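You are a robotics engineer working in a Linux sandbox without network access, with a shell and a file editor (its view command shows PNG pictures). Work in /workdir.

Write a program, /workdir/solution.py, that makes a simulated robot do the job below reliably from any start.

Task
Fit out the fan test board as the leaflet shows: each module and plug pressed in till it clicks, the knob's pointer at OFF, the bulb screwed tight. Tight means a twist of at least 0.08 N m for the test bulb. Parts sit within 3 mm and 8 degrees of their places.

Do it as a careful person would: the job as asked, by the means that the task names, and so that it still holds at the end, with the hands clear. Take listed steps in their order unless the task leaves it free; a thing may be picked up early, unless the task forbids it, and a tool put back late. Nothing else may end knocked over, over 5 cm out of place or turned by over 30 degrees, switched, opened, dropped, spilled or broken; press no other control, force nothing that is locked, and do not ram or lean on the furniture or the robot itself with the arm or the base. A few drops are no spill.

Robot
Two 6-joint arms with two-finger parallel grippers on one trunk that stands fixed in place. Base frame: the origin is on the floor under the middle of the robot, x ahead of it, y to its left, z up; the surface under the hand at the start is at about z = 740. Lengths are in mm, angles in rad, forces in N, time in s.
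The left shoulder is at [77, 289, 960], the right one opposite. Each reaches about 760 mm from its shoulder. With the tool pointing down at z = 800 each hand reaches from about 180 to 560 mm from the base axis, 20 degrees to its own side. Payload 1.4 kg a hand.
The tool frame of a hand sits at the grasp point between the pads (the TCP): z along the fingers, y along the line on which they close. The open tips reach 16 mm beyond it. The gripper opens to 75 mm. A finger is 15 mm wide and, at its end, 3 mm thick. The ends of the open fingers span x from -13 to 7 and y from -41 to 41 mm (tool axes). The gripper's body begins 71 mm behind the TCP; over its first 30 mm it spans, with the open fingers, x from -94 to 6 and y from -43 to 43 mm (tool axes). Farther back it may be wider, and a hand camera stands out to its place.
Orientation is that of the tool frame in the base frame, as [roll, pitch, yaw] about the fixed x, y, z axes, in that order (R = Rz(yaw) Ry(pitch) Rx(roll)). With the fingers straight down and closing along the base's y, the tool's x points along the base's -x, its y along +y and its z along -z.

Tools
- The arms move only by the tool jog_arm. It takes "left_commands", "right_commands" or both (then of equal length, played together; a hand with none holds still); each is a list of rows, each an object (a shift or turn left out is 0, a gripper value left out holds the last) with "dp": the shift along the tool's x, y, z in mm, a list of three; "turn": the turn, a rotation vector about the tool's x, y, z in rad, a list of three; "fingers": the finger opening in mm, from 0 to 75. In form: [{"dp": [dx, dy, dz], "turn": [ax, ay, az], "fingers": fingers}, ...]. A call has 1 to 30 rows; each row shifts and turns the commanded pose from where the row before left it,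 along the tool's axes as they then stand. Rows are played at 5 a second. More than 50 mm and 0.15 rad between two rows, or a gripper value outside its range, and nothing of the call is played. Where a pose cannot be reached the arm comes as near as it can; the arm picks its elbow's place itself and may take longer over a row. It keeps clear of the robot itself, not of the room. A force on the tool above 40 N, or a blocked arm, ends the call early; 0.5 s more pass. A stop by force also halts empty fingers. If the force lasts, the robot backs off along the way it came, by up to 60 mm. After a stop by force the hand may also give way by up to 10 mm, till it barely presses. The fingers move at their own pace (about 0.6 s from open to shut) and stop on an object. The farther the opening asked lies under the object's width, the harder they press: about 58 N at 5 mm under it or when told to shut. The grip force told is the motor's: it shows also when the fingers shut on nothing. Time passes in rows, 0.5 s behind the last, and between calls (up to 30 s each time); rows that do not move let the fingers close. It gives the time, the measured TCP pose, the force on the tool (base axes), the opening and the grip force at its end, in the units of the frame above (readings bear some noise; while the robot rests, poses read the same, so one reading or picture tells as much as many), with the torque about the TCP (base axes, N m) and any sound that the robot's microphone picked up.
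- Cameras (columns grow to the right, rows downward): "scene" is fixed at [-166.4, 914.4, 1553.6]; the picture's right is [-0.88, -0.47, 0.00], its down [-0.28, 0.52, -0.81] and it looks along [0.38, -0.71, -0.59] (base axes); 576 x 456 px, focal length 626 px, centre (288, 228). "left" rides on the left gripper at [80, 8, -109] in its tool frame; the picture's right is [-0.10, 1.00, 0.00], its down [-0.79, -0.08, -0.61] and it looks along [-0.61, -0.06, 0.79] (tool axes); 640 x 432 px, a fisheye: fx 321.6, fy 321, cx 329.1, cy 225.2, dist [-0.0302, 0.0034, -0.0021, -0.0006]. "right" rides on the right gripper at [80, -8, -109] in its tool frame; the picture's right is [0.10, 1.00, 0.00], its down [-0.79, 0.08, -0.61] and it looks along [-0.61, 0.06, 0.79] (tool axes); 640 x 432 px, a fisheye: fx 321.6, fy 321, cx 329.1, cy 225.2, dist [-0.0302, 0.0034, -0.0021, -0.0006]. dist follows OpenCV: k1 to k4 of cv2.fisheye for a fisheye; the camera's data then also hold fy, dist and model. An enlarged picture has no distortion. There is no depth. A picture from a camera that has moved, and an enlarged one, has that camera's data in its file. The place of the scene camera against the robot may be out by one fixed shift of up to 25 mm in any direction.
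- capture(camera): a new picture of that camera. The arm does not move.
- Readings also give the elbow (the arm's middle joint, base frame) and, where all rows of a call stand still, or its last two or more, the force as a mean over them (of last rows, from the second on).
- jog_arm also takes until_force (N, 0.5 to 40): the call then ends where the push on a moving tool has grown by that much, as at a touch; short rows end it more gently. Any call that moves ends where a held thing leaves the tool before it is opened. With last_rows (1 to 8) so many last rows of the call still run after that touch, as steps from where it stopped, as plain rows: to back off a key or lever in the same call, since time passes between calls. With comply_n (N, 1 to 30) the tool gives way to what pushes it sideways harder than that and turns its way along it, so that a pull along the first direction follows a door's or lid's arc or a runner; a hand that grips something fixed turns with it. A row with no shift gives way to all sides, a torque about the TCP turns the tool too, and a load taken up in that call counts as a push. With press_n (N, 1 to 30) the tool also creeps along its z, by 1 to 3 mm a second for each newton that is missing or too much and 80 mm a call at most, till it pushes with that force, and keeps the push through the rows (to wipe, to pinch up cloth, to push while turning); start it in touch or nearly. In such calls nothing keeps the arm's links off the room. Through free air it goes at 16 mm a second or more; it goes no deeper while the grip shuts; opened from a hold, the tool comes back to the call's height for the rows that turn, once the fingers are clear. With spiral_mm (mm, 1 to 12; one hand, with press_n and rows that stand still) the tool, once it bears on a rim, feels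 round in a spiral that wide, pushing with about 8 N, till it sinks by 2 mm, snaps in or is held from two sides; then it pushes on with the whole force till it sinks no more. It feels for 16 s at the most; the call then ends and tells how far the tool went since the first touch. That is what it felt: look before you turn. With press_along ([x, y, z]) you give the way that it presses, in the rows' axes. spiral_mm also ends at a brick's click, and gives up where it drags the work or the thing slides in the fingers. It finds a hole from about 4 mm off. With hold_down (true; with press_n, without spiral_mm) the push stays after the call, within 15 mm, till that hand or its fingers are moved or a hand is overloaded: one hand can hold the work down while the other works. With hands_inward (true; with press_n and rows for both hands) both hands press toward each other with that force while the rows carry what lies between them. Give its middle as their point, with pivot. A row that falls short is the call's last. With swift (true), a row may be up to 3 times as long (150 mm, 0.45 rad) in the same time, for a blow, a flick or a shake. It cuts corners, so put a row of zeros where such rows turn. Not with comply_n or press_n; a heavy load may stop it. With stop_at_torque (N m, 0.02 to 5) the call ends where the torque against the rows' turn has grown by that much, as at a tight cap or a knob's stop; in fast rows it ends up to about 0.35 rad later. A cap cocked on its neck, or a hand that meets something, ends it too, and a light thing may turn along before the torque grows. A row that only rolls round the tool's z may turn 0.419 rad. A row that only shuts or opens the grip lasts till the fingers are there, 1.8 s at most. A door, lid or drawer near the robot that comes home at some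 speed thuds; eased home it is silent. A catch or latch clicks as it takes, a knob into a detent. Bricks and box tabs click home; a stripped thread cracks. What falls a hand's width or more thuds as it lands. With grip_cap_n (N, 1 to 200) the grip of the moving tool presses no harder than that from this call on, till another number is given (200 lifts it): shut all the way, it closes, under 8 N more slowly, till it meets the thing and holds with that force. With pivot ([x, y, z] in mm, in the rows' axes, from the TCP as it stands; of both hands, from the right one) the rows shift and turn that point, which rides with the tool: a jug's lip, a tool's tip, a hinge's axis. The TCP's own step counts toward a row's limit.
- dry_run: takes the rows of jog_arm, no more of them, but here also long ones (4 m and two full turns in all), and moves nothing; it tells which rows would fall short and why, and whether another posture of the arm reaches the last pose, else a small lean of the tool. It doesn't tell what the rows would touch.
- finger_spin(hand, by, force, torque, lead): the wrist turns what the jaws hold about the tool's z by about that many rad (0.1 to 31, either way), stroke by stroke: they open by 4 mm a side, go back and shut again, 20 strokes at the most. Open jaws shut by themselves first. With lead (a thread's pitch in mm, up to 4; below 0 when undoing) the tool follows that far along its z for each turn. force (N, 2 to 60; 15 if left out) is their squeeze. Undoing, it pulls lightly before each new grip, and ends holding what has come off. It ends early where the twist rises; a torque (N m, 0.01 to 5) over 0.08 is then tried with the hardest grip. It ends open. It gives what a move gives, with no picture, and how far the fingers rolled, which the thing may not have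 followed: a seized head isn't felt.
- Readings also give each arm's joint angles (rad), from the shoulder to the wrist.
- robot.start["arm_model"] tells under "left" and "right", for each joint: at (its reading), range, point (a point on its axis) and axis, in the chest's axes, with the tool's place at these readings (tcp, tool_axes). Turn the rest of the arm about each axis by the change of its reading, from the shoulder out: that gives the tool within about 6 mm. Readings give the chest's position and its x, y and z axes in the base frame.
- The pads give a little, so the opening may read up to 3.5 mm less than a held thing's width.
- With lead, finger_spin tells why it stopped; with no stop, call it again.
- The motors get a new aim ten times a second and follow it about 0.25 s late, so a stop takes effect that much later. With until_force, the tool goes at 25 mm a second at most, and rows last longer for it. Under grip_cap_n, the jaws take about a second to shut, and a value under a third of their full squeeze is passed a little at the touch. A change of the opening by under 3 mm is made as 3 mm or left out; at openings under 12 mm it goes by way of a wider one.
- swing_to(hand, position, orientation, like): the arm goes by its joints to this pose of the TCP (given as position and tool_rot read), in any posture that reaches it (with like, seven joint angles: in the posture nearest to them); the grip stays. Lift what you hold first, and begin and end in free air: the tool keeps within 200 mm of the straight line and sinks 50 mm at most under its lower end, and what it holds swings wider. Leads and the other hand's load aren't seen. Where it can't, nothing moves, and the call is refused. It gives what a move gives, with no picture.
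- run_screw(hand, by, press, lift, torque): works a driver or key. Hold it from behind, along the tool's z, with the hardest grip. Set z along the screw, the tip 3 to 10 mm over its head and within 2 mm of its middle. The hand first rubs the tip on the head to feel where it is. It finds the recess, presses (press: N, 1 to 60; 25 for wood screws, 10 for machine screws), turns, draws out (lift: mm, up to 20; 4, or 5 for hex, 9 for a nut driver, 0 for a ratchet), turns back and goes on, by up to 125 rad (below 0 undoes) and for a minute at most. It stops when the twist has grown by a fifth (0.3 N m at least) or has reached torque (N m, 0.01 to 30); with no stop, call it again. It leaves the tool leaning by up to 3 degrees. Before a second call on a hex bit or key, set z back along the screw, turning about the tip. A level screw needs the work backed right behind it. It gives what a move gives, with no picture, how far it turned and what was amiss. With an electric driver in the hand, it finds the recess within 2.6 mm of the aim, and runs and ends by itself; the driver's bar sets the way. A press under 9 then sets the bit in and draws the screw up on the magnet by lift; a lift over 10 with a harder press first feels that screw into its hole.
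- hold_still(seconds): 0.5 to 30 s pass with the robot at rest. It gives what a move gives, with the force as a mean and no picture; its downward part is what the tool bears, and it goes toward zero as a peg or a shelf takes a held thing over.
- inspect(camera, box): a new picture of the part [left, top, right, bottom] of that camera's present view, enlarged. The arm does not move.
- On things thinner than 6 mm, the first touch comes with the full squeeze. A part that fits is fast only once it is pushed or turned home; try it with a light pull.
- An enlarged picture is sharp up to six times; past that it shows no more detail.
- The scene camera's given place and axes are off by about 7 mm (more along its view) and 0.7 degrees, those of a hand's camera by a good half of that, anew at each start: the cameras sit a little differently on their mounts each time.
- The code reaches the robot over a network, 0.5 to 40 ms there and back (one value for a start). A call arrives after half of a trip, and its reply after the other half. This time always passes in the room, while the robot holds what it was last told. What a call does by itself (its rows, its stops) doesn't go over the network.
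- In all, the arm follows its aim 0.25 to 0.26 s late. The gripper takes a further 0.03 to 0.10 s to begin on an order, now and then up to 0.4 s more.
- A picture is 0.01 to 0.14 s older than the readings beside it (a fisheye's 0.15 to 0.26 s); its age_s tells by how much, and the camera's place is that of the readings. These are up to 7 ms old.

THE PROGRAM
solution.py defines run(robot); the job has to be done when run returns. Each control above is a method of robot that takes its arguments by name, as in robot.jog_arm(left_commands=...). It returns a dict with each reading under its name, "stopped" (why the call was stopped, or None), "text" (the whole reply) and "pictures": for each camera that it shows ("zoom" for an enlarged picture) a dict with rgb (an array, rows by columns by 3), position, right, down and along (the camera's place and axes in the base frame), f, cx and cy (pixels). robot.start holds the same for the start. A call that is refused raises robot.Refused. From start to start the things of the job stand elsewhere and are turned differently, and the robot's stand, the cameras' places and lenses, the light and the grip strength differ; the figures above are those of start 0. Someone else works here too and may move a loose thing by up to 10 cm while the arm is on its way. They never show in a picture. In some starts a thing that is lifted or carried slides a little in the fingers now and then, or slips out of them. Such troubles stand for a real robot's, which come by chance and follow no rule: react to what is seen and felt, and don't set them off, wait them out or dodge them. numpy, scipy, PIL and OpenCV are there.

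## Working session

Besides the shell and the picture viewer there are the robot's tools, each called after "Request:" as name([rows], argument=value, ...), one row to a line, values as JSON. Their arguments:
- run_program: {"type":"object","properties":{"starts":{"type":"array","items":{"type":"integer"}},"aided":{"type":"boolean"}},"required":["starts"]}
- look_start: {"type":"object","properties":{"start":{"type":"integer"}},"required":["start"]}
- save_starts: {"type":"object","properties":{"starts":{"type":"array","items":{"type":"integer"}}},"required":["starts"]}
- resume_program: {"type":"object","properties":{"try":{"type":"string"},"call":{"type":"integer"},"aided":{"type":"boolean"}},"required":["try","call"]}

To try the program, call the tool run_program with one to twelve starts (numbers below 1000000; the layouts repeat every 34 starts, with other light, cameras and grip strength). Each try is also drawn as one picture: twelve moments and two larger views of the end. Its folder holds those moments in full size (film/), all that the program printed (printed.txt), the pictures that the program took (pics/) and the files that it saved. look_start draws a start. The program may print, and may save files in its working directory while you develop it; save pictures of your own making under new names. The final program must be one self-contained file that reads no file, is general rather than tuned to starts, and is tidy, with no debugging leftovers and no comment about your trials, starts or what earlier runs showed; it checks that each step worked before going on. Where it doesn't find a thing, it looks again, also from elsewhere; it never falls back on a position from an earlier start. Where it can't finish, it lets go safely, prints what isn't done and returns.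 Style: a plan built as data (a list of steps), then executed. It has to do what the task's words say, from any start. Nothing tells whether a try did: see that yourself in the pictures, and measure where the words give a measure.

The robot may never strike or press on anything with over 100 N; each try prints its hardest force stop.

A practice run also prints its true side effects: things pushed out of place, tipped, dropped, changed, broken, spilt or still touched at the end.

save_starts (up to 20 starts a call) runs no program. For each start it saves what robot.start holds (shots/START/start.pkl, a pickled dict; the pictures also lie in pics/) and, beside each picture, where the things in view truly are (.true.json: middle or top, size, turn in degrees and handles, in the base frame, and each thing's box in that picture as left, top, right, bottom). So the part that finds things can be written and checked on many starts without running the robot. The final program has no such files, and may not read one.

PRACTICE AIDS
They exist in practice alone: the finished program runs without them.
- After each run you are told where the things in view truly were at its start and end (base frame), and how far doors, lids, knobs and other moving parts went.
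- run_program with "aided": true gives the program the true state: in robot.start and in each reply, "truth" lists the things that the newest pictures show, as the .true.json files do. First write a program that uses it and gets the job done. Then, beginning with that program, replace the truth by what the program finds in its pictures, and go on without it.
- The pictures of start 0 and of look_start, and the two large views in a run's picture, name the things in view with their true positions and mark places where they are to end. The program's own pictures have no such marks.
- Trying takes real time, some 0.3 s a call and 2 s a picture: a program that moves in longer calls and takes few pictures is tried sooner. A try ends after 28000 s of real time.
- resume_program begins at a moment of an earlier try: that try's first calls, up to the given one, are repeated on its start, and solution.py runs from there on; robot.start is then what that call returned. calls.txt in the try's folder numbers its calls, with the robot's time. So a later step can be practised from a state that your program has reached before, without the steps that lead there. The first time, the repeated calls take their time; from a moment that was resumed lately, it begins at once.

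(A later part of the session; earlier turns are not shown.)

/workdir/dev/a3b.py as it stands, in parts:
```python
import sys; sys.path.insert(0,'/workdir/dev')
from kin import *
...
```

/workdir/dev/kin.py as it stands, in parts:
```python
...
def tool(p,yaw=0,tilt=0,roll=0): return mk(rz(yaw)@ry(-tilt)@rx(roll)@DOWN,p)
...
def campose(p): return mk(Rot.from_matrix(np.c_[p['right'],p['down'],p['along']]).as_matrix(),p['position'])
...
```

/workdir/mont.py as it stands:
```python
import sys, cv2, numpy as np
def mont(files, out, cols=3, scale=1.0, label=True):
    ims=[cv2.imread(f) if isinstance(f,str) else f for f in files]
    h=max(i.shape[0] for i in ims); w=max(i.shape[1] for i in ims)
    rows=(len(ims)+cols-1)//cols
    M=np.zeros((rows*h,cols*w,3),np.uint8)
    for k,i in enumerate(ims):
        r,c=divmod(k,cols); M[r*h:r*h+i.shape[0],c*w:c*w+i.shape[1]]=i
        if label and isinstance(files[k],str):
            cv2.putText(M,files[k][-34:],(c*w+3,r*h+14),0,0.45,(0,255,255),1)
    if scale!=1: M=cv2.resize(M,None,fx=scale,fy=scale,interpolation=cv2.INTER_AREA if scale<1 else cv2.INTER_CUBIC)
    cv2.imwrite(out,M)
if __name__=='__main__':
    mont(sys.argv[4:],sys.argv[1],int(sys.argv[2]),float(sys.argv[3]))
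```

Request:
run_program(starts=[0])

```text
start 0: the program crashed; ended at 20 s after 23 calls; force stops 0; side effects: none; picture: runs/008_start0/film.png
truly, at the start (base frame, mm): bulb holder middle [396.0, 208.0, 763.0], turned 97.0 degrees; capacitor socket middle [493.0, 232.0, 753.0], turned -9.0 degrees; two-pin socket middle [273.0, -26.0, 753.0], turned 34.0 degrees; three-pin socket middle [431.0, 306.0, 753.0], turned -176.0 degrees; main switch middle [283.0, -263.0, 755.0], turned 77.0 degrees; fuse base middle [336.0, 344.0, 753.0], turned 127.0 degrees; pilot lamp middle [325.0, -97.0, 756.0], turned 121.0 degrees; rocker switch middle [257.0, 113.0, 755.0], turned -120.0 degrees; rocker switch middle [338.0, -16.0, 755.0], turned -3.0 degrees; rocker switch middle [488.0, -434.0, 755.0], turned -154.0 degrees; fan regulator middle [331.0, 275.0, 759.0], turned 83.0 degrees; test bulb middle [576.0, -79.0, 776.0], turned 157.0 degrees; fuse carrier middle [373.0, 53.0, 749.0], turned 16.0 degrees; regulator knob middle [384.0, -45.0, 749.0], turned 88.0 degrees; test capacitor middle [566.0, 36.0, 752.0], turned -28.0 degrees; test capacitor middle [416.0, -320.0, 766.0], turned 1.0 degrees
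truly, at the end (base frame, mm): bulb holder middle [396.0, 208.0, 763.0], turned 97.0 degrees; capacitor socket middle [493.0, 232.0, 753.0], turned -9.0 degrees; two-pin socket middle [273.0, -26.0, 753.0], turned 34.0 degrees; three-pin socket middle [431.0, 306.0, 753.0], turned -176.0 degrees; main switch middle [283.0, -263.0, 755.0], turned 77.0 degrees; fuse base middle [336.0, 344.0, 753.0], turned 127.0 degrees; pilot lamp middle [325.0, -97.0, 756.0], turned 121.0 degrees; rocker switch middle [257.0, 113.0, 755.0], turned -120.0 degrees; rocker switch middle [338.0, -16.0, 755.0], turned -3.0 degrees; rocker switch middle [488.0, -434.0, 755.0], turned -154.0 degrees; fan regulator middle [331.0, 275.0, 759.0], turned 83.0 degrees; test bulb middle [576.0, -79.0, 776.0], turned 157.0 degrees; fuse carrier middle [373.0, 53.0, 749.0], turned 16.0 degrees; regulator knob middle [384.0, -45.0, 749.0], turned 88.0 degrees; test capacitor middle [566.0, 36.0, 752.0], turned -28.0 degrees; test capacitor middle [416.0, -320.0, 766.0], turned 1.0 degrees
[ 0.01  0.19  1.75  1.2   0.47 -1.56]
Traceback (most recent call last):
  File "solution.py", line 80, in run
    swing(robot,'left',tool([330,200,1000],0,-0.6))
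    ~~~~~^^^^^^^^^^^^^^^^^^^^^^^^^^^^^^^^^^^^^^^^^^
  File "solution.py", line 44, in swing
    return robot.swing_to(hand=h,position=T[:3,3].tolist(),orientation=Rot.from_matrix(T[:3,:3]).as_euler('xyz').tolist(),like=np.insert(q,2,0).tolist())
                                                                                                                               ~~~~~~~~~^^^^^^^
IndexError: index 2 is out of bounds for axis 0 with size 1
```

```bash
cd /workdir; python3 - <<'EOF'
import pickle,cv2,numpy as np
from mont import mont
L=pickle.load(open('runs/008_start0/log.pkl','rb'))
ims=[]
for i,l in enumerate(L):
    im=(255*(l['pic']['rgb'][::-1,::-1,::-1]/255.)**0.6).astype(np.uint8).copy();cv2.putText(im,f"{i} {l['tag']}",(5,30),0,1,(0,255,255),2);ims.append(im)
mont(ims,f'tmp/m.png',4,0.75)
EOF
```

```text
Traceback (most recent call last):
  File "<stdin>", line 3, in <module>
FileNotFoundError: [Errno 2] No such file or directory: 'runs/008_start0/log.pkl'
```

View /workdir/tmp/m.png

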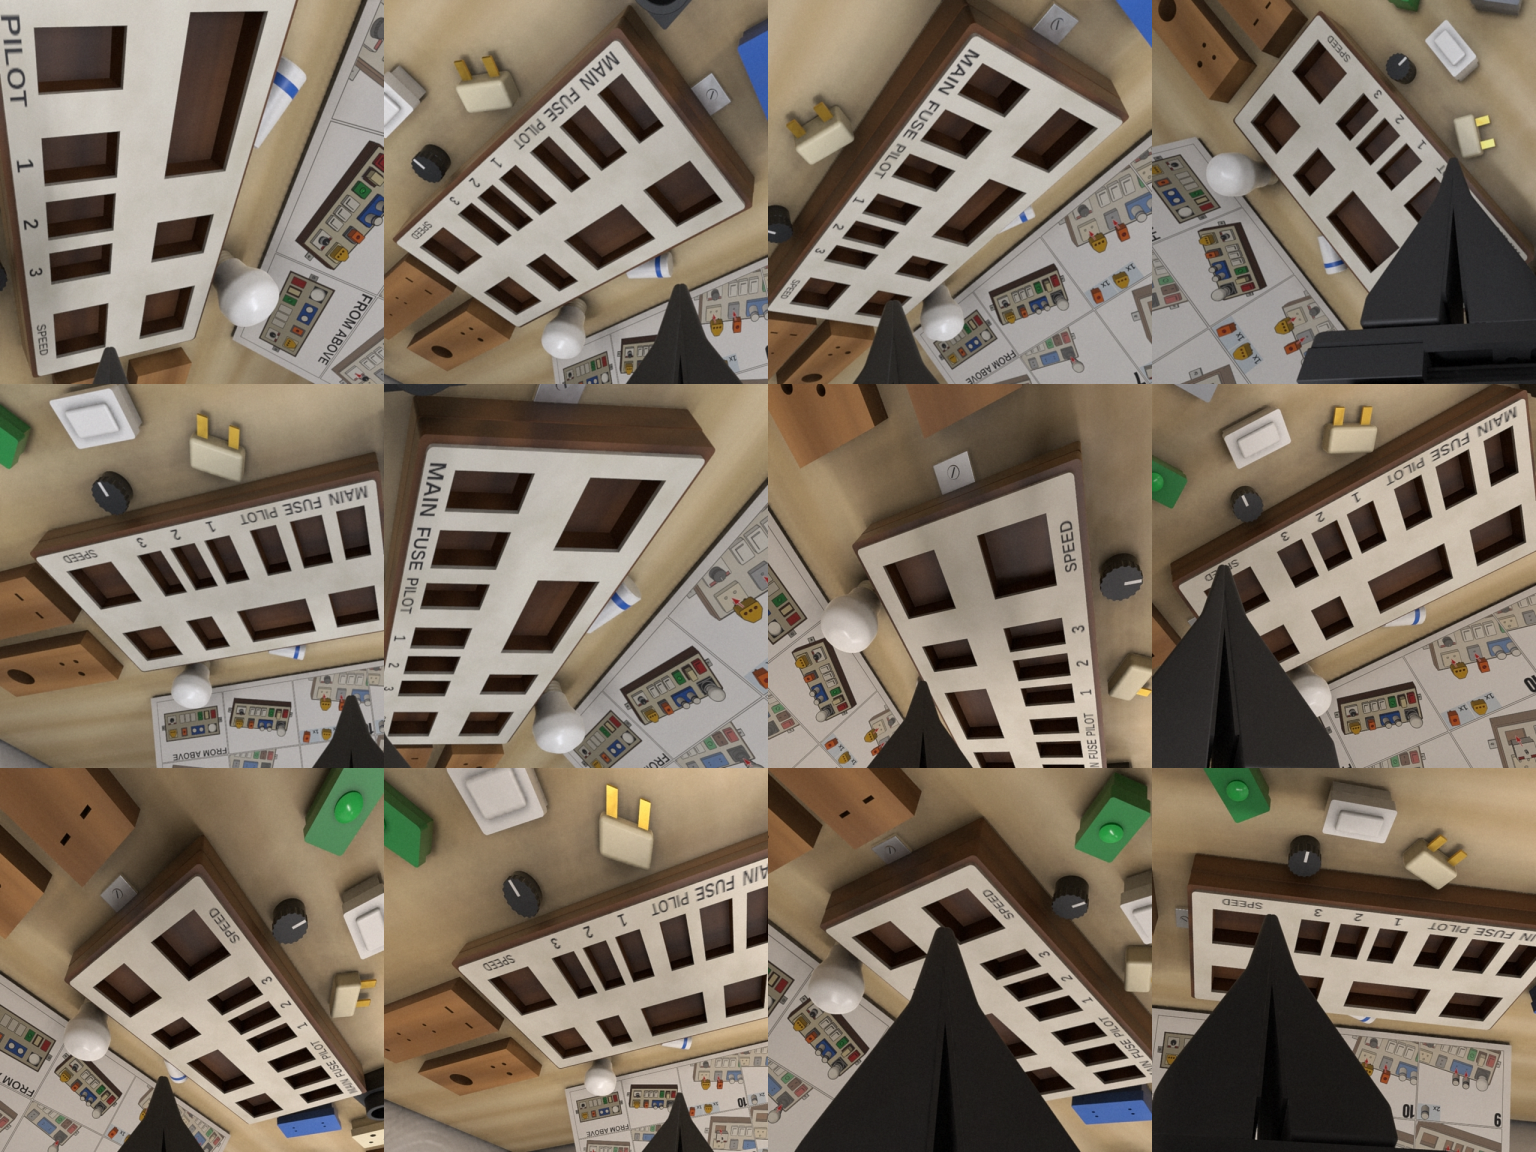

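```bash
cd /workdir; ls; ls src dev runs
```

```text
dev
kin0.py
mont.py
pics
runs
shots
solution.py
src
start0
tab.py
tmp
dev:
a3.py
a3b.py
ba.py
e1.py
e2.py
e3.py
e4.py
e5.py
err.py
err2.py
err3.py
kin.py
quads.py

runs:
002_start0
003_start0
004_start0
004_start2
004_start5
005_start0
005_start2
006_start0
007_start0
008_start0

src:
00_head.py
10_geom.py
20_shapes.py
30_vision.py
```

```bash
cd /workdir; cat dev/kin.py; cat src/00_head.py src/10_geom.py
```

```text
import numpy as np, cv2, time, pickle, os
from scipy.spatial.transform import Rotation as Rot
np.set_printoptions(precision=2,suppress=True,linewidth=170)
SIDE={'left':1,'right':-1}
LO=np.array([-2.583,-1.535,0.035,-1.535,0.035,-2.059]); HI=np.array([3.019,2.059,3.054,1.535,3.106,2.059])
def rx(a): c,s=np.cos(a),np.sin(a); return np.array([[1,0,0],[0,c,-s],[0,s,c]])
def ry(a): c,s=np.cos(a),np.sin(a); return np.array([[c,0,s],[0,1,0],[-s,0,c]])
def rz(a): c,s=np.cos(a),np.sin(a); return np.array([[c,-s,0],[s,c,0],[0,0,1]])
def mk(R,p):
    T=np.eye(4);T[:3,:3]=R;T[:3,3]=p;return T
DOWN=np.diag([-1.,1,-1])
def fk(h,q,full=False):
    s=SIDE[h]
    R1=rz(-s*q[0]);p1=np.array([60,300.*s,960]);p2=p1+R1@[20,0,0]
    R2=R1@ry(q[1]);p3=p2+R2@[0,0,264]
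    R3=R2@ry(q[2]-np.pi/2);p4=p3+R3@[245,0,60]
    R4=R3@ry(q[3]-np.pi/2);p5=p4+R4@[0,0,-74]
    R5=R4@rx(s*(q[4]-np.pi/2))
    R6=R5@rz(s*q[5]);p=p5+R6@[-44,0,-166.3]
    T=mk(R6@DOWN,p)
    if full:
        return T,[p1,p2,p3,p4,p5,p5],[-s*R1[:,2],R1[:,1],R1[:,1],R1[:,1],s*R4[:,0],s*R5[:,2]]
    return T
def ik(h,T):
    s=SIDE[h];x,z=T[:3,0],T[:3,2]
    w=T[:3,3]-166.3*z-44*x-[60,300.*s,960]
    az=np.arctan2(w[1],w[0]);R1=rz(az)
    w=R1.T@w;R=R1.T@T[:3,:3]@DOWN
    zz=R[:,2];pitch=np.arctan2(zz[0],zz[2]);roll=-np.arcsin(np.clip(zz[1],-1,1))
    M=(ry(pitch)@rx(roll)).T@R;spin=np.arctan2(M[1,0],M[0,0])
    j=w+74*ry(pitch)[:,2]-[20,0,0];d=np.hypot(j[0],j[2]);L=np.hypot(245,60)
    c=(d*d-264**2-L*L)/(2*264*L)
    if abs(c)>1: return None
    b=np.arccos(c);q2=np.arctan2(j[0],j[2])-np.arctan2(L*np.sin(b),264+L*np.cos(b))
    q3=b+np.arctan2(60,245);q4=pitch-q2-q3+np.pi
    q=np.array([-s*az,q2,q3,q4,s*roll+np.pi/2,s*spin])
    if (q<LO).any() or (q>HI).any(): return None
    return q
def pose(r,h): return mk(Rot.from_euler('xyz',r[h+'_tool_rot']).as_matrix(),r[h+'_position'])
def joints(r,h): return np.array(r[h+'_joint angles'])[[0,1,3,4,5,6]]
def tool(p,yaw=0,tilt=0,roll=0): return mk(rz(yaw)@ry(-tilt)@rx(roll)@DOWN,p)
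def swing(robot,h,T):
    q=ik(h,T)
    return robot.swing_to(hand=h,position=T[:3,3].tolist(),orientation=Rot.from_matrix(T[:3,:3]).as_euler('xyz').tolist(),like=np.insert(q,2,0).tolist())
def diff(A,B):
    return B[:3,3]-A[:3,3], np.degrees(Rot.from_matrix(B[:3,:3]@A[:3,:3].T).as_rotvec())
def cam_mount(h):
    s=SIDE[h]
    al=np.array([-0.61,-0.06*s,0.79]);ri=np.array([-0.1*s,1,0]);al/=np.linalg.norm(al);ri-=al*(ri@al);ri/=np.linalg.norm(ri)
    return mk(np.c_[ri,np.cross(al,ri),al],[80,8*s,-109])
def campose(p): return mk(Rot.from_matrix(np.c_[p['right'],p['down'],p['along']]).as_matrix(),p['position'])
FD=[-0.0302,0.0034,-0.0021,-0.0006]
def fish(n):
    n=np.atleast_2d(n);r=np.hypot(n[:,0],n[:,1])+1e-9;t=np.arctan(r)
    d=t*(1+FD[0]*t**2+FD[1]*t**4+FD[2]*t**6+FD[3]*t**8)/r
    return n*d[:,None]*[321.6,321.]+[329.1,225.2]
def zoombox(C,pts):
    c=(np.atleast_2d(pts)-C[:3,3])@C[:3,:3];n=c[:,:2]/np.maximum(c[:,2:],1)
    u=fish(n);lo=np.clip(u.min(0),0,[630,422]);hi=np.clip(u.max(0),lo+10,[640,432])
    return [int(lo[0]),int(lo[1]),int(hi[0]),int(hi[1])]
def cube(c,r): return np.array(c)+np.array([[a,b,d] for a in(-1,1) for b in(-1,1) for d in(-1,1)])*r
def row(A,B):
    D=np.linalg.inv(A)@B
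    return {'dp':D[:3,3].tolist(),'turn':Rot.from_matrix(D[:3,:3]).as_rotvec().tolist()}
import math
from collections import namedtuple

import cv2
import numpy as np

cv2.setNumThreads(1)
OPPONENT = np.array([[0.33, 0.34, 0.33], [1.2, -1.2, 0], [-0.7, -0.7, 1.4]], np.float32)

# ---------------------------------------------------------------- rigid motions

def unit(v):
    return v / np.maximum(np.linalg.norm(v, axis=-1, keepdims=True), 1e-12)


def rx(a):
    c, s = math.cos(a), math.sin(a)
    return np.array([[1, 0, 0], [0, c, -s], [0, s, c]])


def ry(a):
    c, s = math.cos(a), math.sin(a)
    return np.array([[c, 0, s], [0, 1, 0], [-s, 0, c]])


def rz(a):
    c, s = math.cos(a), math.sin(a)
    return np.array([[c, -s, 0], [s, c, 0], [0, 0, 1]])


def frame(R=None, p=(0, 0, 0)):
    T = np.eye(4)
    if R is not None:
        T[:3, :3] = R
    T[:3, 3] = p
    return T


def shift(x=0, y=0, z=0):
    return frame(None, (x, y, z))


def inv(T):
    return frame(T[:3, :3].T, -T[:3, :3].T @ T[:3, 3])


def apply(T, points):
    return np.asarray(points) @ T[:3, :3].T + T[:3, 3]


def turn(vector):
    return cv2.Rodrigues(np.asarray(vector, float).reshape(3, 1))[0]


def turn_of(R):
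    skew = np.array([R[2, 1] - R[1, 2], R[0, 2] - R[2, 0], R[1, 0] - R[0, 1]]) / 2
    sine, cosine = math.sqrt(skew @ skew), (R[0, 0] + R[1, 1] + R[2, 2] - 1) / 2
    if sine < 1e-6:
        return skew if cosine > 0 else cv2.Rodrigues(np.ascontiguousarray(R))[0].ravel()
    return skew * math.atan2(sine, cosine) / sine


def twist(x):
    """The motion made of a shift x[:3] and a rotation vector x[3:]."""
    return frame(turn(x[3:]), x[:3])


def twist_of(T):
    return np.concatenate([T[:3, 3], turn_of(T[:3, :3])])


def adjoint(T):
    """Carries small twists from the frame T into the frame that T is given in."""
    R, (x, y, z) = T[:3, :3], T[:3, 3]
    A = np.zeros((6, 6))
    A[:3, :3] = A[3:, 3:] = R
    A[:3, 3:] = np.array([[0, -z, y], [z, 0, -x], [-y, x, 0]]) @ R
    return A


def stiffness(mm, degrees):
    """Information matrix of a pose that is known to so many mm and degrees along its axes."""
    return np.diag(1 / np.r_[np.broadcast_to(mm, 3), np.radians(np.broadcast_to(degrees, 3))] ** 2)


def wrap(a):
    return (a + np.pi) % (2 * np.pi) - np.pi


def heading(v):
    return math.atan2(v[1], v[0])


def grid(*axes):
    return np.stack(np.meshgrid(*axes, indexing="ij"), -1).reshape(-1, len(axes)).astype(float)
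```

```bash
cd /workdir; cat src/20_shapes.py src/30_vision.py; cat mont.py; ls runs/008_start0/pics
```

```text
# ---------------------------------------------------------------- shapes

def circle(r, x=0, y=0, n=24):
    a = np.arange(n) * 2 * np.pi / n
    return np.c_[x + r * np.cos(a), y + r * np.sin(a)]


def rounded(corners, r, inset=0):
    """Outline of a counter-clockwise polygon with corners rounded to radius r."""
    corners = np.asarray(corners, float)
    along = unit(np.roll(corners, -1, 0) - corners)
    outward = np.c_[along[:, 1], -along[:, 0]]
    points = []
    for corner, a, b in zip(corners, np.roll(outward, 1, 0), outward):
        centre = corner - r * (a + b) / (1 + a @ b)
        points += [centre + (r - inset) * unit(a + t * (b - a)) for t in (0, 0.36, 0.64, 1)]
    return np.array(points)


def rect(w, d, x=0, y=0):
    return np.array([[-w, -d], [w, -d], [w, d], [-w, d]]) / 2 + [x, y]


def at(outline, z):
    return np.c_[outline, np.full(len(outline), z)]


def prism(outline, bottom, top):
    return [at(outline, bottom), at(outline, top)]


def lathe(profile, x=0, y=0, n=24):
    return [at(circle(r, x, y, n), z) for r, z in profile]


def pillow(corners, r, bottom, top, fillet):
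    """A prism with rounded corners and filleted top and bottom edges."""
    steps = [(fillet * (1 - math.sin(a)), fillet * (1 - math.cos(a))) for a in np.linspace(0, np.pi / 2, 4)]
    return ([at(rounded(corners, r, i), bottom + h) for i, h in steps]
            + [at(rounded(corners, r, i), top - h) for i, h in steps[::-1]])


class Shape:
    """Convex solids, each lofted through rings, and outlines drawn on them, as sampled edges."""

    def __init__(self, solids, marks=(), spacing=2.0):
        self.hulls, edges = [], []
        for rings in solids:
            a = np.array(rings, float)
            b = np.roll(a, -1, 1)
            sides = unit(np.cross(b[1:] - a[:-1], a[1:] - b[:-1]))
            ends = [sign * unit(np.cross(a[k], b[k]).sum(0)) for sign, k in ((-1, 0), (1, -1))]
            normals = np.vstack([sides.reshape(-1, 3), ends])
            self.hulls.append(np.c_[normals, (a.reshape(-1, 3) @ normals.T).max(0)])
            faces = np.concatenate([np.broadcast_to(ends[0], a[:1].shape), sides, np.broadcast_to(ends[1], a[:1].shape)])
            for p, q, m, n in ((a, b, faces[:-1], faces[1:]), (a[:-1], a[1:], sides, np.roll(sides, 1, 1))):
                edges.append(np.concatenate([p, q, m, n, (m * n).sum(-1, keepdims=True) < 0.78], -1).reshape(-1, 13))
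        for ring, normal in marks:
            normal = np.broadcast_to(normal, ring.shape)
            edges.append(np.c_[ring, np.roll(ring, -1, 0), normal, normal, np.ones(len(ring))])
        edges = np.vstack(edges)
        length = np.linalg.norm(edges[:, 3:6] - edges[:, :3], axis=1)
        count = np.ceil(length / spacing + 0.013).astype(int)
        owner = np.repeat(np.arange(len(edges)), count)
        t = ((np.arange(len(owner)) - (np.cumsum(count) - count)[owner] + 0.5) / count[owner])[:, None]
        edges = edges[owner]
        self.points = edges[:, :3] * (1 - t) + edges[:, 3:6] * t
        self.tangents = unit(edges[:, 3:6] - edges[:, :3])
        self.faces = edges[:, 6:9], edges[:, 9:12]
        self.sharp = edges[:, 12] > 0
        self.weights = (length / count)[owner]
        self.corners = np.vstack([np.vstack(rings) for rings in solids])
        self.low, self.high = self.corners.min(0), self.corners.max(0)
        self.centre = (self.low + self.high) / 2
        self.radius = np.linalg.norm(self.corners - self.centre, axis=1).max()

    def hides(self, points, eye, margin):
        """Which points lie behind the shape, grown by margin, as seen from eye."""
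        hidden = np.zeros(len(points), bool)
        for hull in self.hulls:
            near = points @ hull[:, :3].T - hull[:, 3] - margin
            step = near - (hull[:, :3] @ eye - hull[:, 3] - margin)
            t = near / np.where(abs(step) < 1e-9, 1e-9, step)
            hidden |= np.where(step > 0, t, 0).max(1, initial=0) < np.where(step > 0, 1, t).min(1, initial=1)
        return hidden

    def seen_from(self, eye):
        """Indices of the edge samples that show from eye, and which of them lie on the outline."""
        rays = eye - self.points
        a, b = ((face * rays).sum(1) > 0 for face in self.faces)
        index = np.flatnonzero((a != b) | (a & self.sharp))
        index = index[~self.hides(self.points[index], eye, -0.12)]
        return index, (a != b)[index]

    def distance(self, points):
        """A lower bound on each point's distance from the shape."""
        return np.min([(points @ hull[:, :3].T - hull[:, 3]).max(1) for hull in self.hulls], 0)


# ---------------------------------------------------------------- fitting shapes to pictures

class View:
    """An undistorted picture with its camera's pose and the things that may hide part of it."""

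    def __init__(self, picture, camera, covers=()):
        self.rgb, self.f = picture["rgb"], picture["f"]
        self.middle = np.array([picture["cx"], picture["cy"]]) - 0.5
        self.size = np.array(self.rgb.shape[1::-1])
        self.camera, self.covers = camera, list(covers)
        self.levels = {}

    def level(self, k):
        """Log brightness and two log colour ratios, at 1 / 2 ** k of the full size."""
        if k not in self.levels:
            if k:
                self.levels[k] = cv2.pyrDown(self.level(k - 1))
            else:
                smooth = cv2.GaussianBlur(self.rgb.astype(np.float32), (0, 0), 0.7)
                self.levels[k] = cv2.transform(cv2.log(smooth + 14), OPPONENT)
        return self.levels[k]

    def pixels(self, points):
        c = apply(inv(self.camera), points)
        return c[..., :2] / np.maximum(c[..., 2:], 1) * self.f + self.middle

    def shows(self, points, border=3, but=None):
        """Which points fall in the picture and are hidden by none of the covers."""
        uv = self.pixels(points)
        good = ((uv > border) & (uv < self.size - 1 - border)).all(1)
        eye = self.camera[:3, 3]
        for shape, pose, margin in self.covers:
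            if pose is but or not good.any():
                continue
            back = inv(pose)
            local, origin = apply(back, points[good]), apply(back, eye)
            rays = local - origin
            t = np.clip(rays @ (shape.centre - origin) / (rays * rays).sum(1), 0, 1)
            near = np.linalg.norm(origin + t[:, None] * rays - shape.centre, axis=1) < shape.radius + margin
            if near.any():
                good[np.flatnonzero(good)[near]] = ~shape.hides(local[near], origin, margin)
        return good

    def edges(self, shape, pose, most, but=None):
        """At most so many evenly spread edge samples of the shape that show, and the share that shows."""
        index, _ = shape.seen_from(apply(inv(pose), self.camera[:3, 3]))
        if len(index) > most:
            total = np.cumsum(shape.weights[index])
            index = index[np.searchsorted(total, (np.arange(most) + 0.5) / most * total[-1])]
        good = self.shows(apply(pose, shape.points[index]), but=but)
        return index[good], good.mean() if len(good) else 0.0

    def lines(self, shape, pose, index):
        """Pixels and normals of edge samples, and how a twist of the shape moves them along the normals."""
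        T = inv(self.camera) @ pose
        local = shape.points[index]
        c, d = apply(T, local), shape.tangents[index] @ T[:3, :3].T
        flat = c[:, :2] / c[:, 2:]
        along = unit(d[:, :2] - flat * d[:, 2:])
        normal = np.c_[-along[:, 1], along[:, 0]]
        pull = (np.c_[normal, -(normal * flat).sum(1)] * self.f / c[:, 2:]) @ T[:3, :3]
        return flat * self.f + self.middle, normal, np.c_[pull, np.cross(local, pull)]

    def crossings(self, uv, normal, reach):
        """Offsets and strengths of the picture's edges across each line, within reach pixels."""
        k = int(np.clip(math.floor(math.log2(reach / 7)), 0, 3))
        step = 2 ** k * 0.7
        count = int(reach / step) + 2
        offsets = np.arange(-count, count + 1) * step
        along = np.c_[normal[:, 1], -normal[:, 0]] * 2 ** k * 1.3
        base = uv[:, None] + offsets[:, None] * normal[:, None]
        left, mid, right = (cv2.remap(self.level(k), ((base + s * along[:, None]) / 2 ** k).astype(np.float32), None,
                                      cv2.INTER_LINEAR, borderMode=cv2.BORDER_REPLICATE) for s in (-1, 0, 1))
        profile = (left + mid + right) / 3
        across = np.linalg.norm(profile[:, 2:] - profile[:, :-2], axis=2) / 1.4
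        aslant = np.linalg.norm(left - right, axis=2)[:, 2:-2] / 2.6
        a, b, c = across[:, :-2], across[:, 1:-1], across[:, 2:]
        peak = (b > a) & (b >= c)
        fine = np.where(peak, 0.5 * (a - c) / np.minimum(a - 2 * b + c, -1e-9), 0)
        strength = peak * b ** 2 / (b ** 2 + 4 * aslant ** 2 + 0.022 ** 2) * np.sqrt(b / (b.max(1, keepdims=True) + 1e-9))
        return offsets[2:-2] + fine * step, strength


Fit = namedtuple("Fit", "pose score information shown")


def fit_shape(views, shape, pose, prior, reach, start=None, but=None, most=220):
    """Refines a pose on the edges in the views, searching reach mm at first.

    prior is the information matrix of pose, in the shape's frame.
    """
    T = pose if start is None else start
    score, shown, information = 0.0, 0.0, np.zeros((6, 6))
    spans = [reach * 0.45 ** k for k in range(6) if reach * 0.45 ** k > 0.55] + [0.5, 0.5]
    for span in spans:
        rows, shown = [], 0.0
        for view in views:
            scale = view.f / np.linalg.norm(apply(T, shape.centre) - view.camera[:3, 3])
            index, share = view.edges(shape, T, most, but)
            shown = max(shown, share)
            if len(index) >= 8:
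                uv, normal, jacobian = view.lines(shape, T, index)
                pixels = max(span * scale, 2.2)
                rows.append((jacobian, *view.crossings(uv, normal, pixels * 1.3), pixels / 2))
        if not rows:
            return Fit(T, 0.0, np.zeros((6, 6)), 0.0)
        x, away = np.zeros(6), twist_of(inv(pose) @ T)
        for _ in range(5):
            information, push, hits = np.zeros((6, 6)), np.zeros(6), []
            for jacobian, offsets, strength, sigma in rows:
                w = strength * np.exp(-0.5 * ((offsets - (jacobian @ x)[:, None]) / sigma) ** 2)
                total = w.sum(1)
                goal = (w * offsets).sum(1) / (total + 1e-9)
                weight = total / (total + 0.2) / (4 * sigma ** 2)
                information += jacobian.T @ (jacobian * weight[:, None])
                push += jacobian.T @ (goal * weight)
                hits.append(w.max(1))
            x = np.linalg.solve(information + prior, push - prior @ away)
        T = T @ twist(x)
        score = float(np.concatenate(hits).mean())
    return Fit(T, score, information, shown)


import sys, cv2, numpy as np
def mont(files, out, cols=3, scale=1.0, label=True):
    ims=[cv2.imread(f) if isinstance(f,str) else f for f in files]
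    h=max(i.shape[0] for i in ims); w=max(i.shape[1] for i in ims)
    rows=(len(ims)+cols-1)//cols
    M=np.zeros((rows*h,cols*w,3),np.uint8)
    for k,i in enumerate(ims):
        r,c=divmod(k,cols); M[r*h:r*h+i.shape[0],c*w:c*w+i.shape[1]]=i
        if label and isinstance(files[k],str):
            cv2.putText(M,files[k][-34:],(c*w+3,r*h+14),0,0.45,(0,255,255),1)
    if scale!=1: M=cv2.resize(M,None,fx=scale,fy=scale,interpolation=cv2.INTER_AREA if scale<1 else cv2.INTER_CUBIC)
    cv2.imwrite(out,M)
if __name__=='__main__':
    mont(sys.argv[4:],sys.argv[1],int(sys.argv[2]),float(sys.argv[3]))
000_left.json
000_left.png
000_right.json
000_right.png
000_scene.json
000_scene.png
006_zoom.json
006_zoom.png
008_zoom.json
008_zoom.png
011_zoom.json
011_zoom.png
014_zoom.json
014_zoom.png
017_zoom.json
017_zoom.png
019_zoom.json
019_zoom.png
023_zoom.json
023_zoom.png
025_zoom.json
025_zoom.png
```

```bash
cd /workdir; python3 mont.py tmp/m.png 4 0.75 runs/008_start0/pics/*_zoom.png
```

```text
(no output)
```

View /workdir/tmp/m.png

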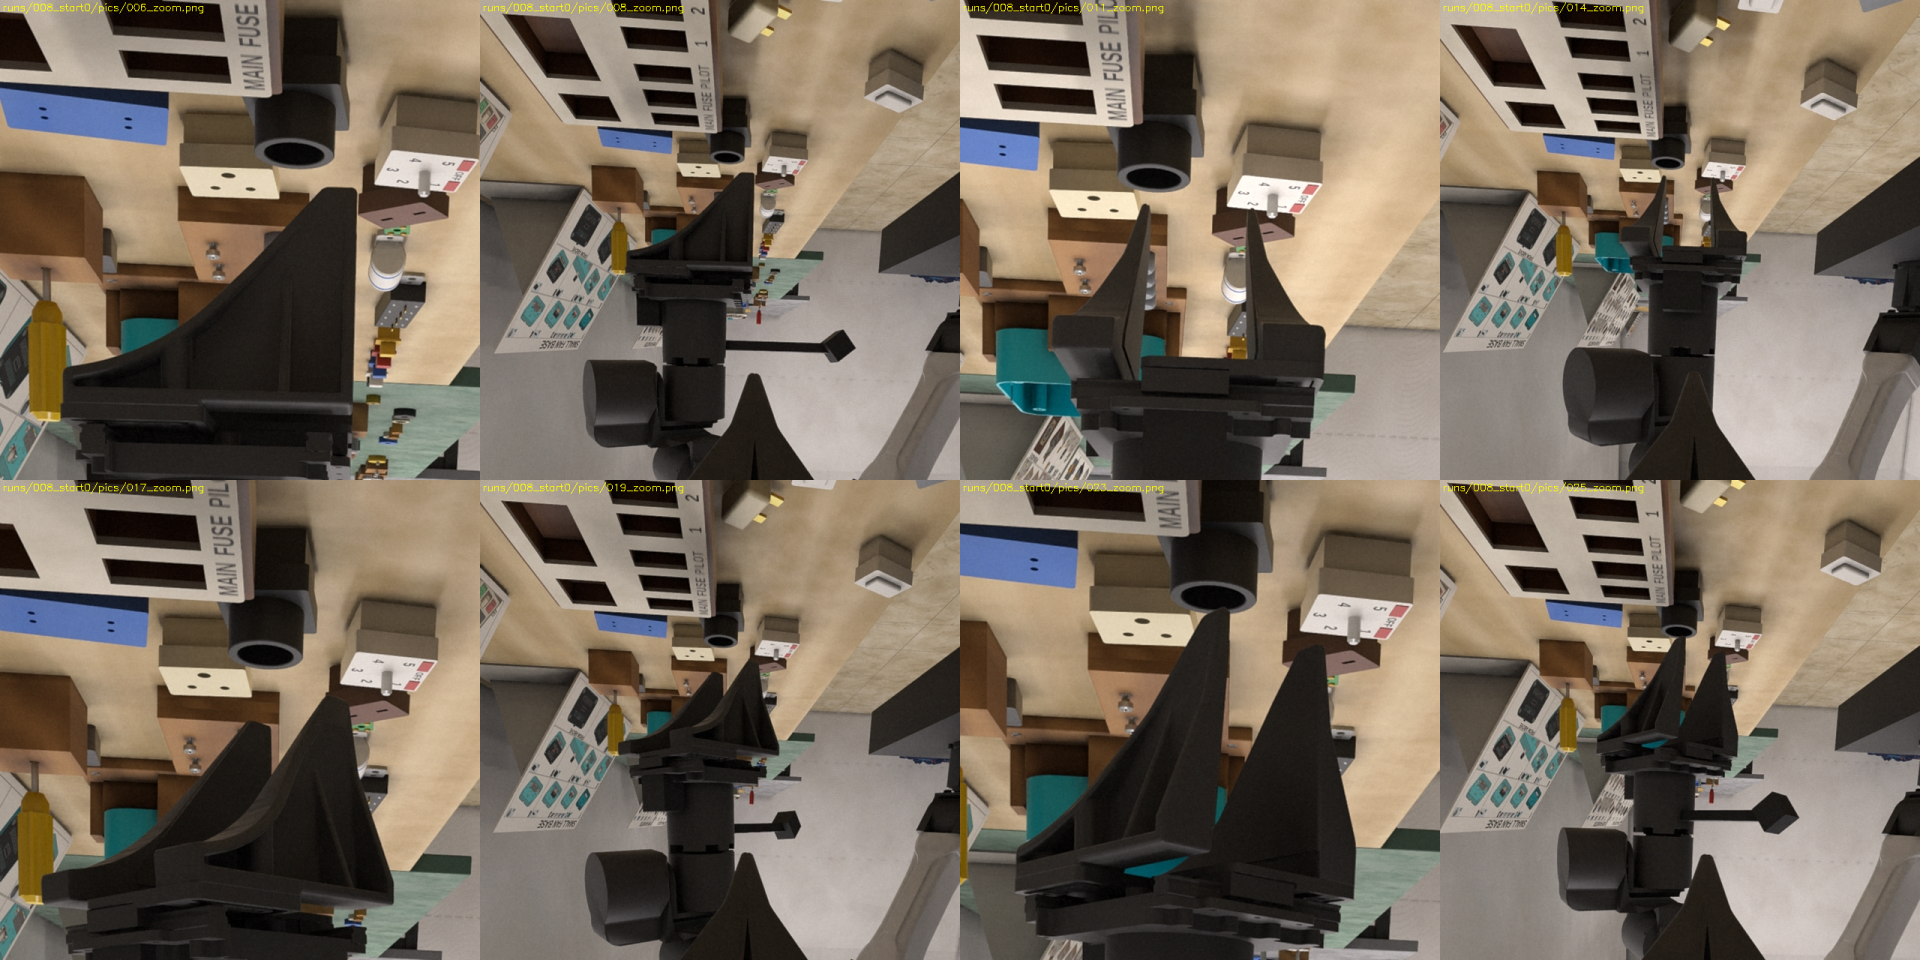

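View /workdir/start0/pics/000_scene.png

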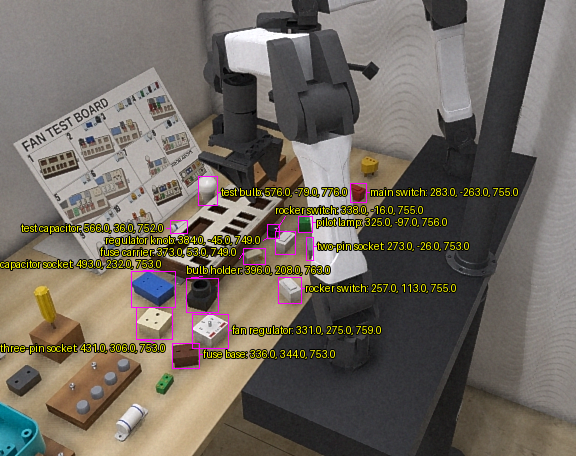

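```bash
cd /workdir; cat > dev/rect.py <<'E'
import sys,json; sys.path.insert(0,'/workdir'); sys.path.insert(0,'/workdir/dev')
from kin import *
from mont import mont
def rectify(rgb,C,f,cx,cy,O,u,v,ur,vr,s,step=10):
    U,V=np.meshgrid(np.arange(ur[0],ur[1],1/s),np.arange(vr[1],vr[0],-1/s))
    P=O+U[...,None]*u+V[...,None]*v
    c=(P-C[:3,3])@C[:3,:3]
    m=(c[...,:2]/c[...,2:]*f+[cx-.5,cy-.5]).astype(np.float32)
    im=cv2.remap(rgb,m,None,cv2.INTER_CUBIC)
    ov=im.copy()
    for a in range(int(np.ceil(ur[0]/step))*step,int(ur[1]),step):
        x=int((a-ur[0])*s);cv2.line(ov,(x,0),(x,im.shape[0]),(0,255,0),1)
    for a in range(int(np.ceil(vr[0]/step))*step,int(vr[1]),step):
        y=int((vr[1]-a)*s);cv2.line(ov,(0,y),(im.shape[1],y),(0,255,0),1)
    im=cv2.addWeighted(im,.75,ov,.25,0)
    for a in range(int(np.ceil(ur[0]/step))*step,int(ur[1]),step):
        cv2.putText(im,str(a),(int((a-ur[0])*s)+1,10),0,.33,(0,0,255),1)
    for a in range(int(np.ceil(vr[0]/step))*step,int(vr[1]),step):
        cv2.putText(im,str(a),(0,int((vr[1]-a)*s)-1),0,.33,(0,0,255),1)
    return im
if __name__=='__main__':
    out=[]
    for n,yaw,ax,off,ur,vr,s in (('006',0,0,-20,(-110,30),(-30,100),5),('011',-np.pi/2,1,5,(-70,70),(-30,100),5),('008',0,0,0,(-150,130),(-30,230),2.5),('014',-np.pi/2,1,-30,(-140,140),(-30,230),2.5)):
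        j=json.load(open(f'runs/008_start0/pics/{n}_zoom.json'));im=cv2.imread(f'runs/008_start0/pics/{n}_zoom.png')
        im=(255*(im/255.)**.55).astype(np.uint8)
        T=tool([380,120,850],yaw);C=campose(j)
        print(n,np.linalg.inv(T)@np.r_[C[:3,3],1])
        O=T[:3,3]+off*T[:3,1-ax]
        out.append(rectify(im,C,j['f'],j['cx'],j['cy'],O,T[:3,ax],-T[:3,2],ur,vr,s,10 if s>3 else 20))
    mont(out,'tmp/m.png',2)
E
python3 dev/rect.py
```

```text
006 [  -6.4 -425.5 -124.1    1. ]
011 [-425.4    6.3 -124.2    1. ]
008 [  -6.3 -425.5 -124.2    1. ]
014 [-425.4    6.2 -124.2    1. ]
```

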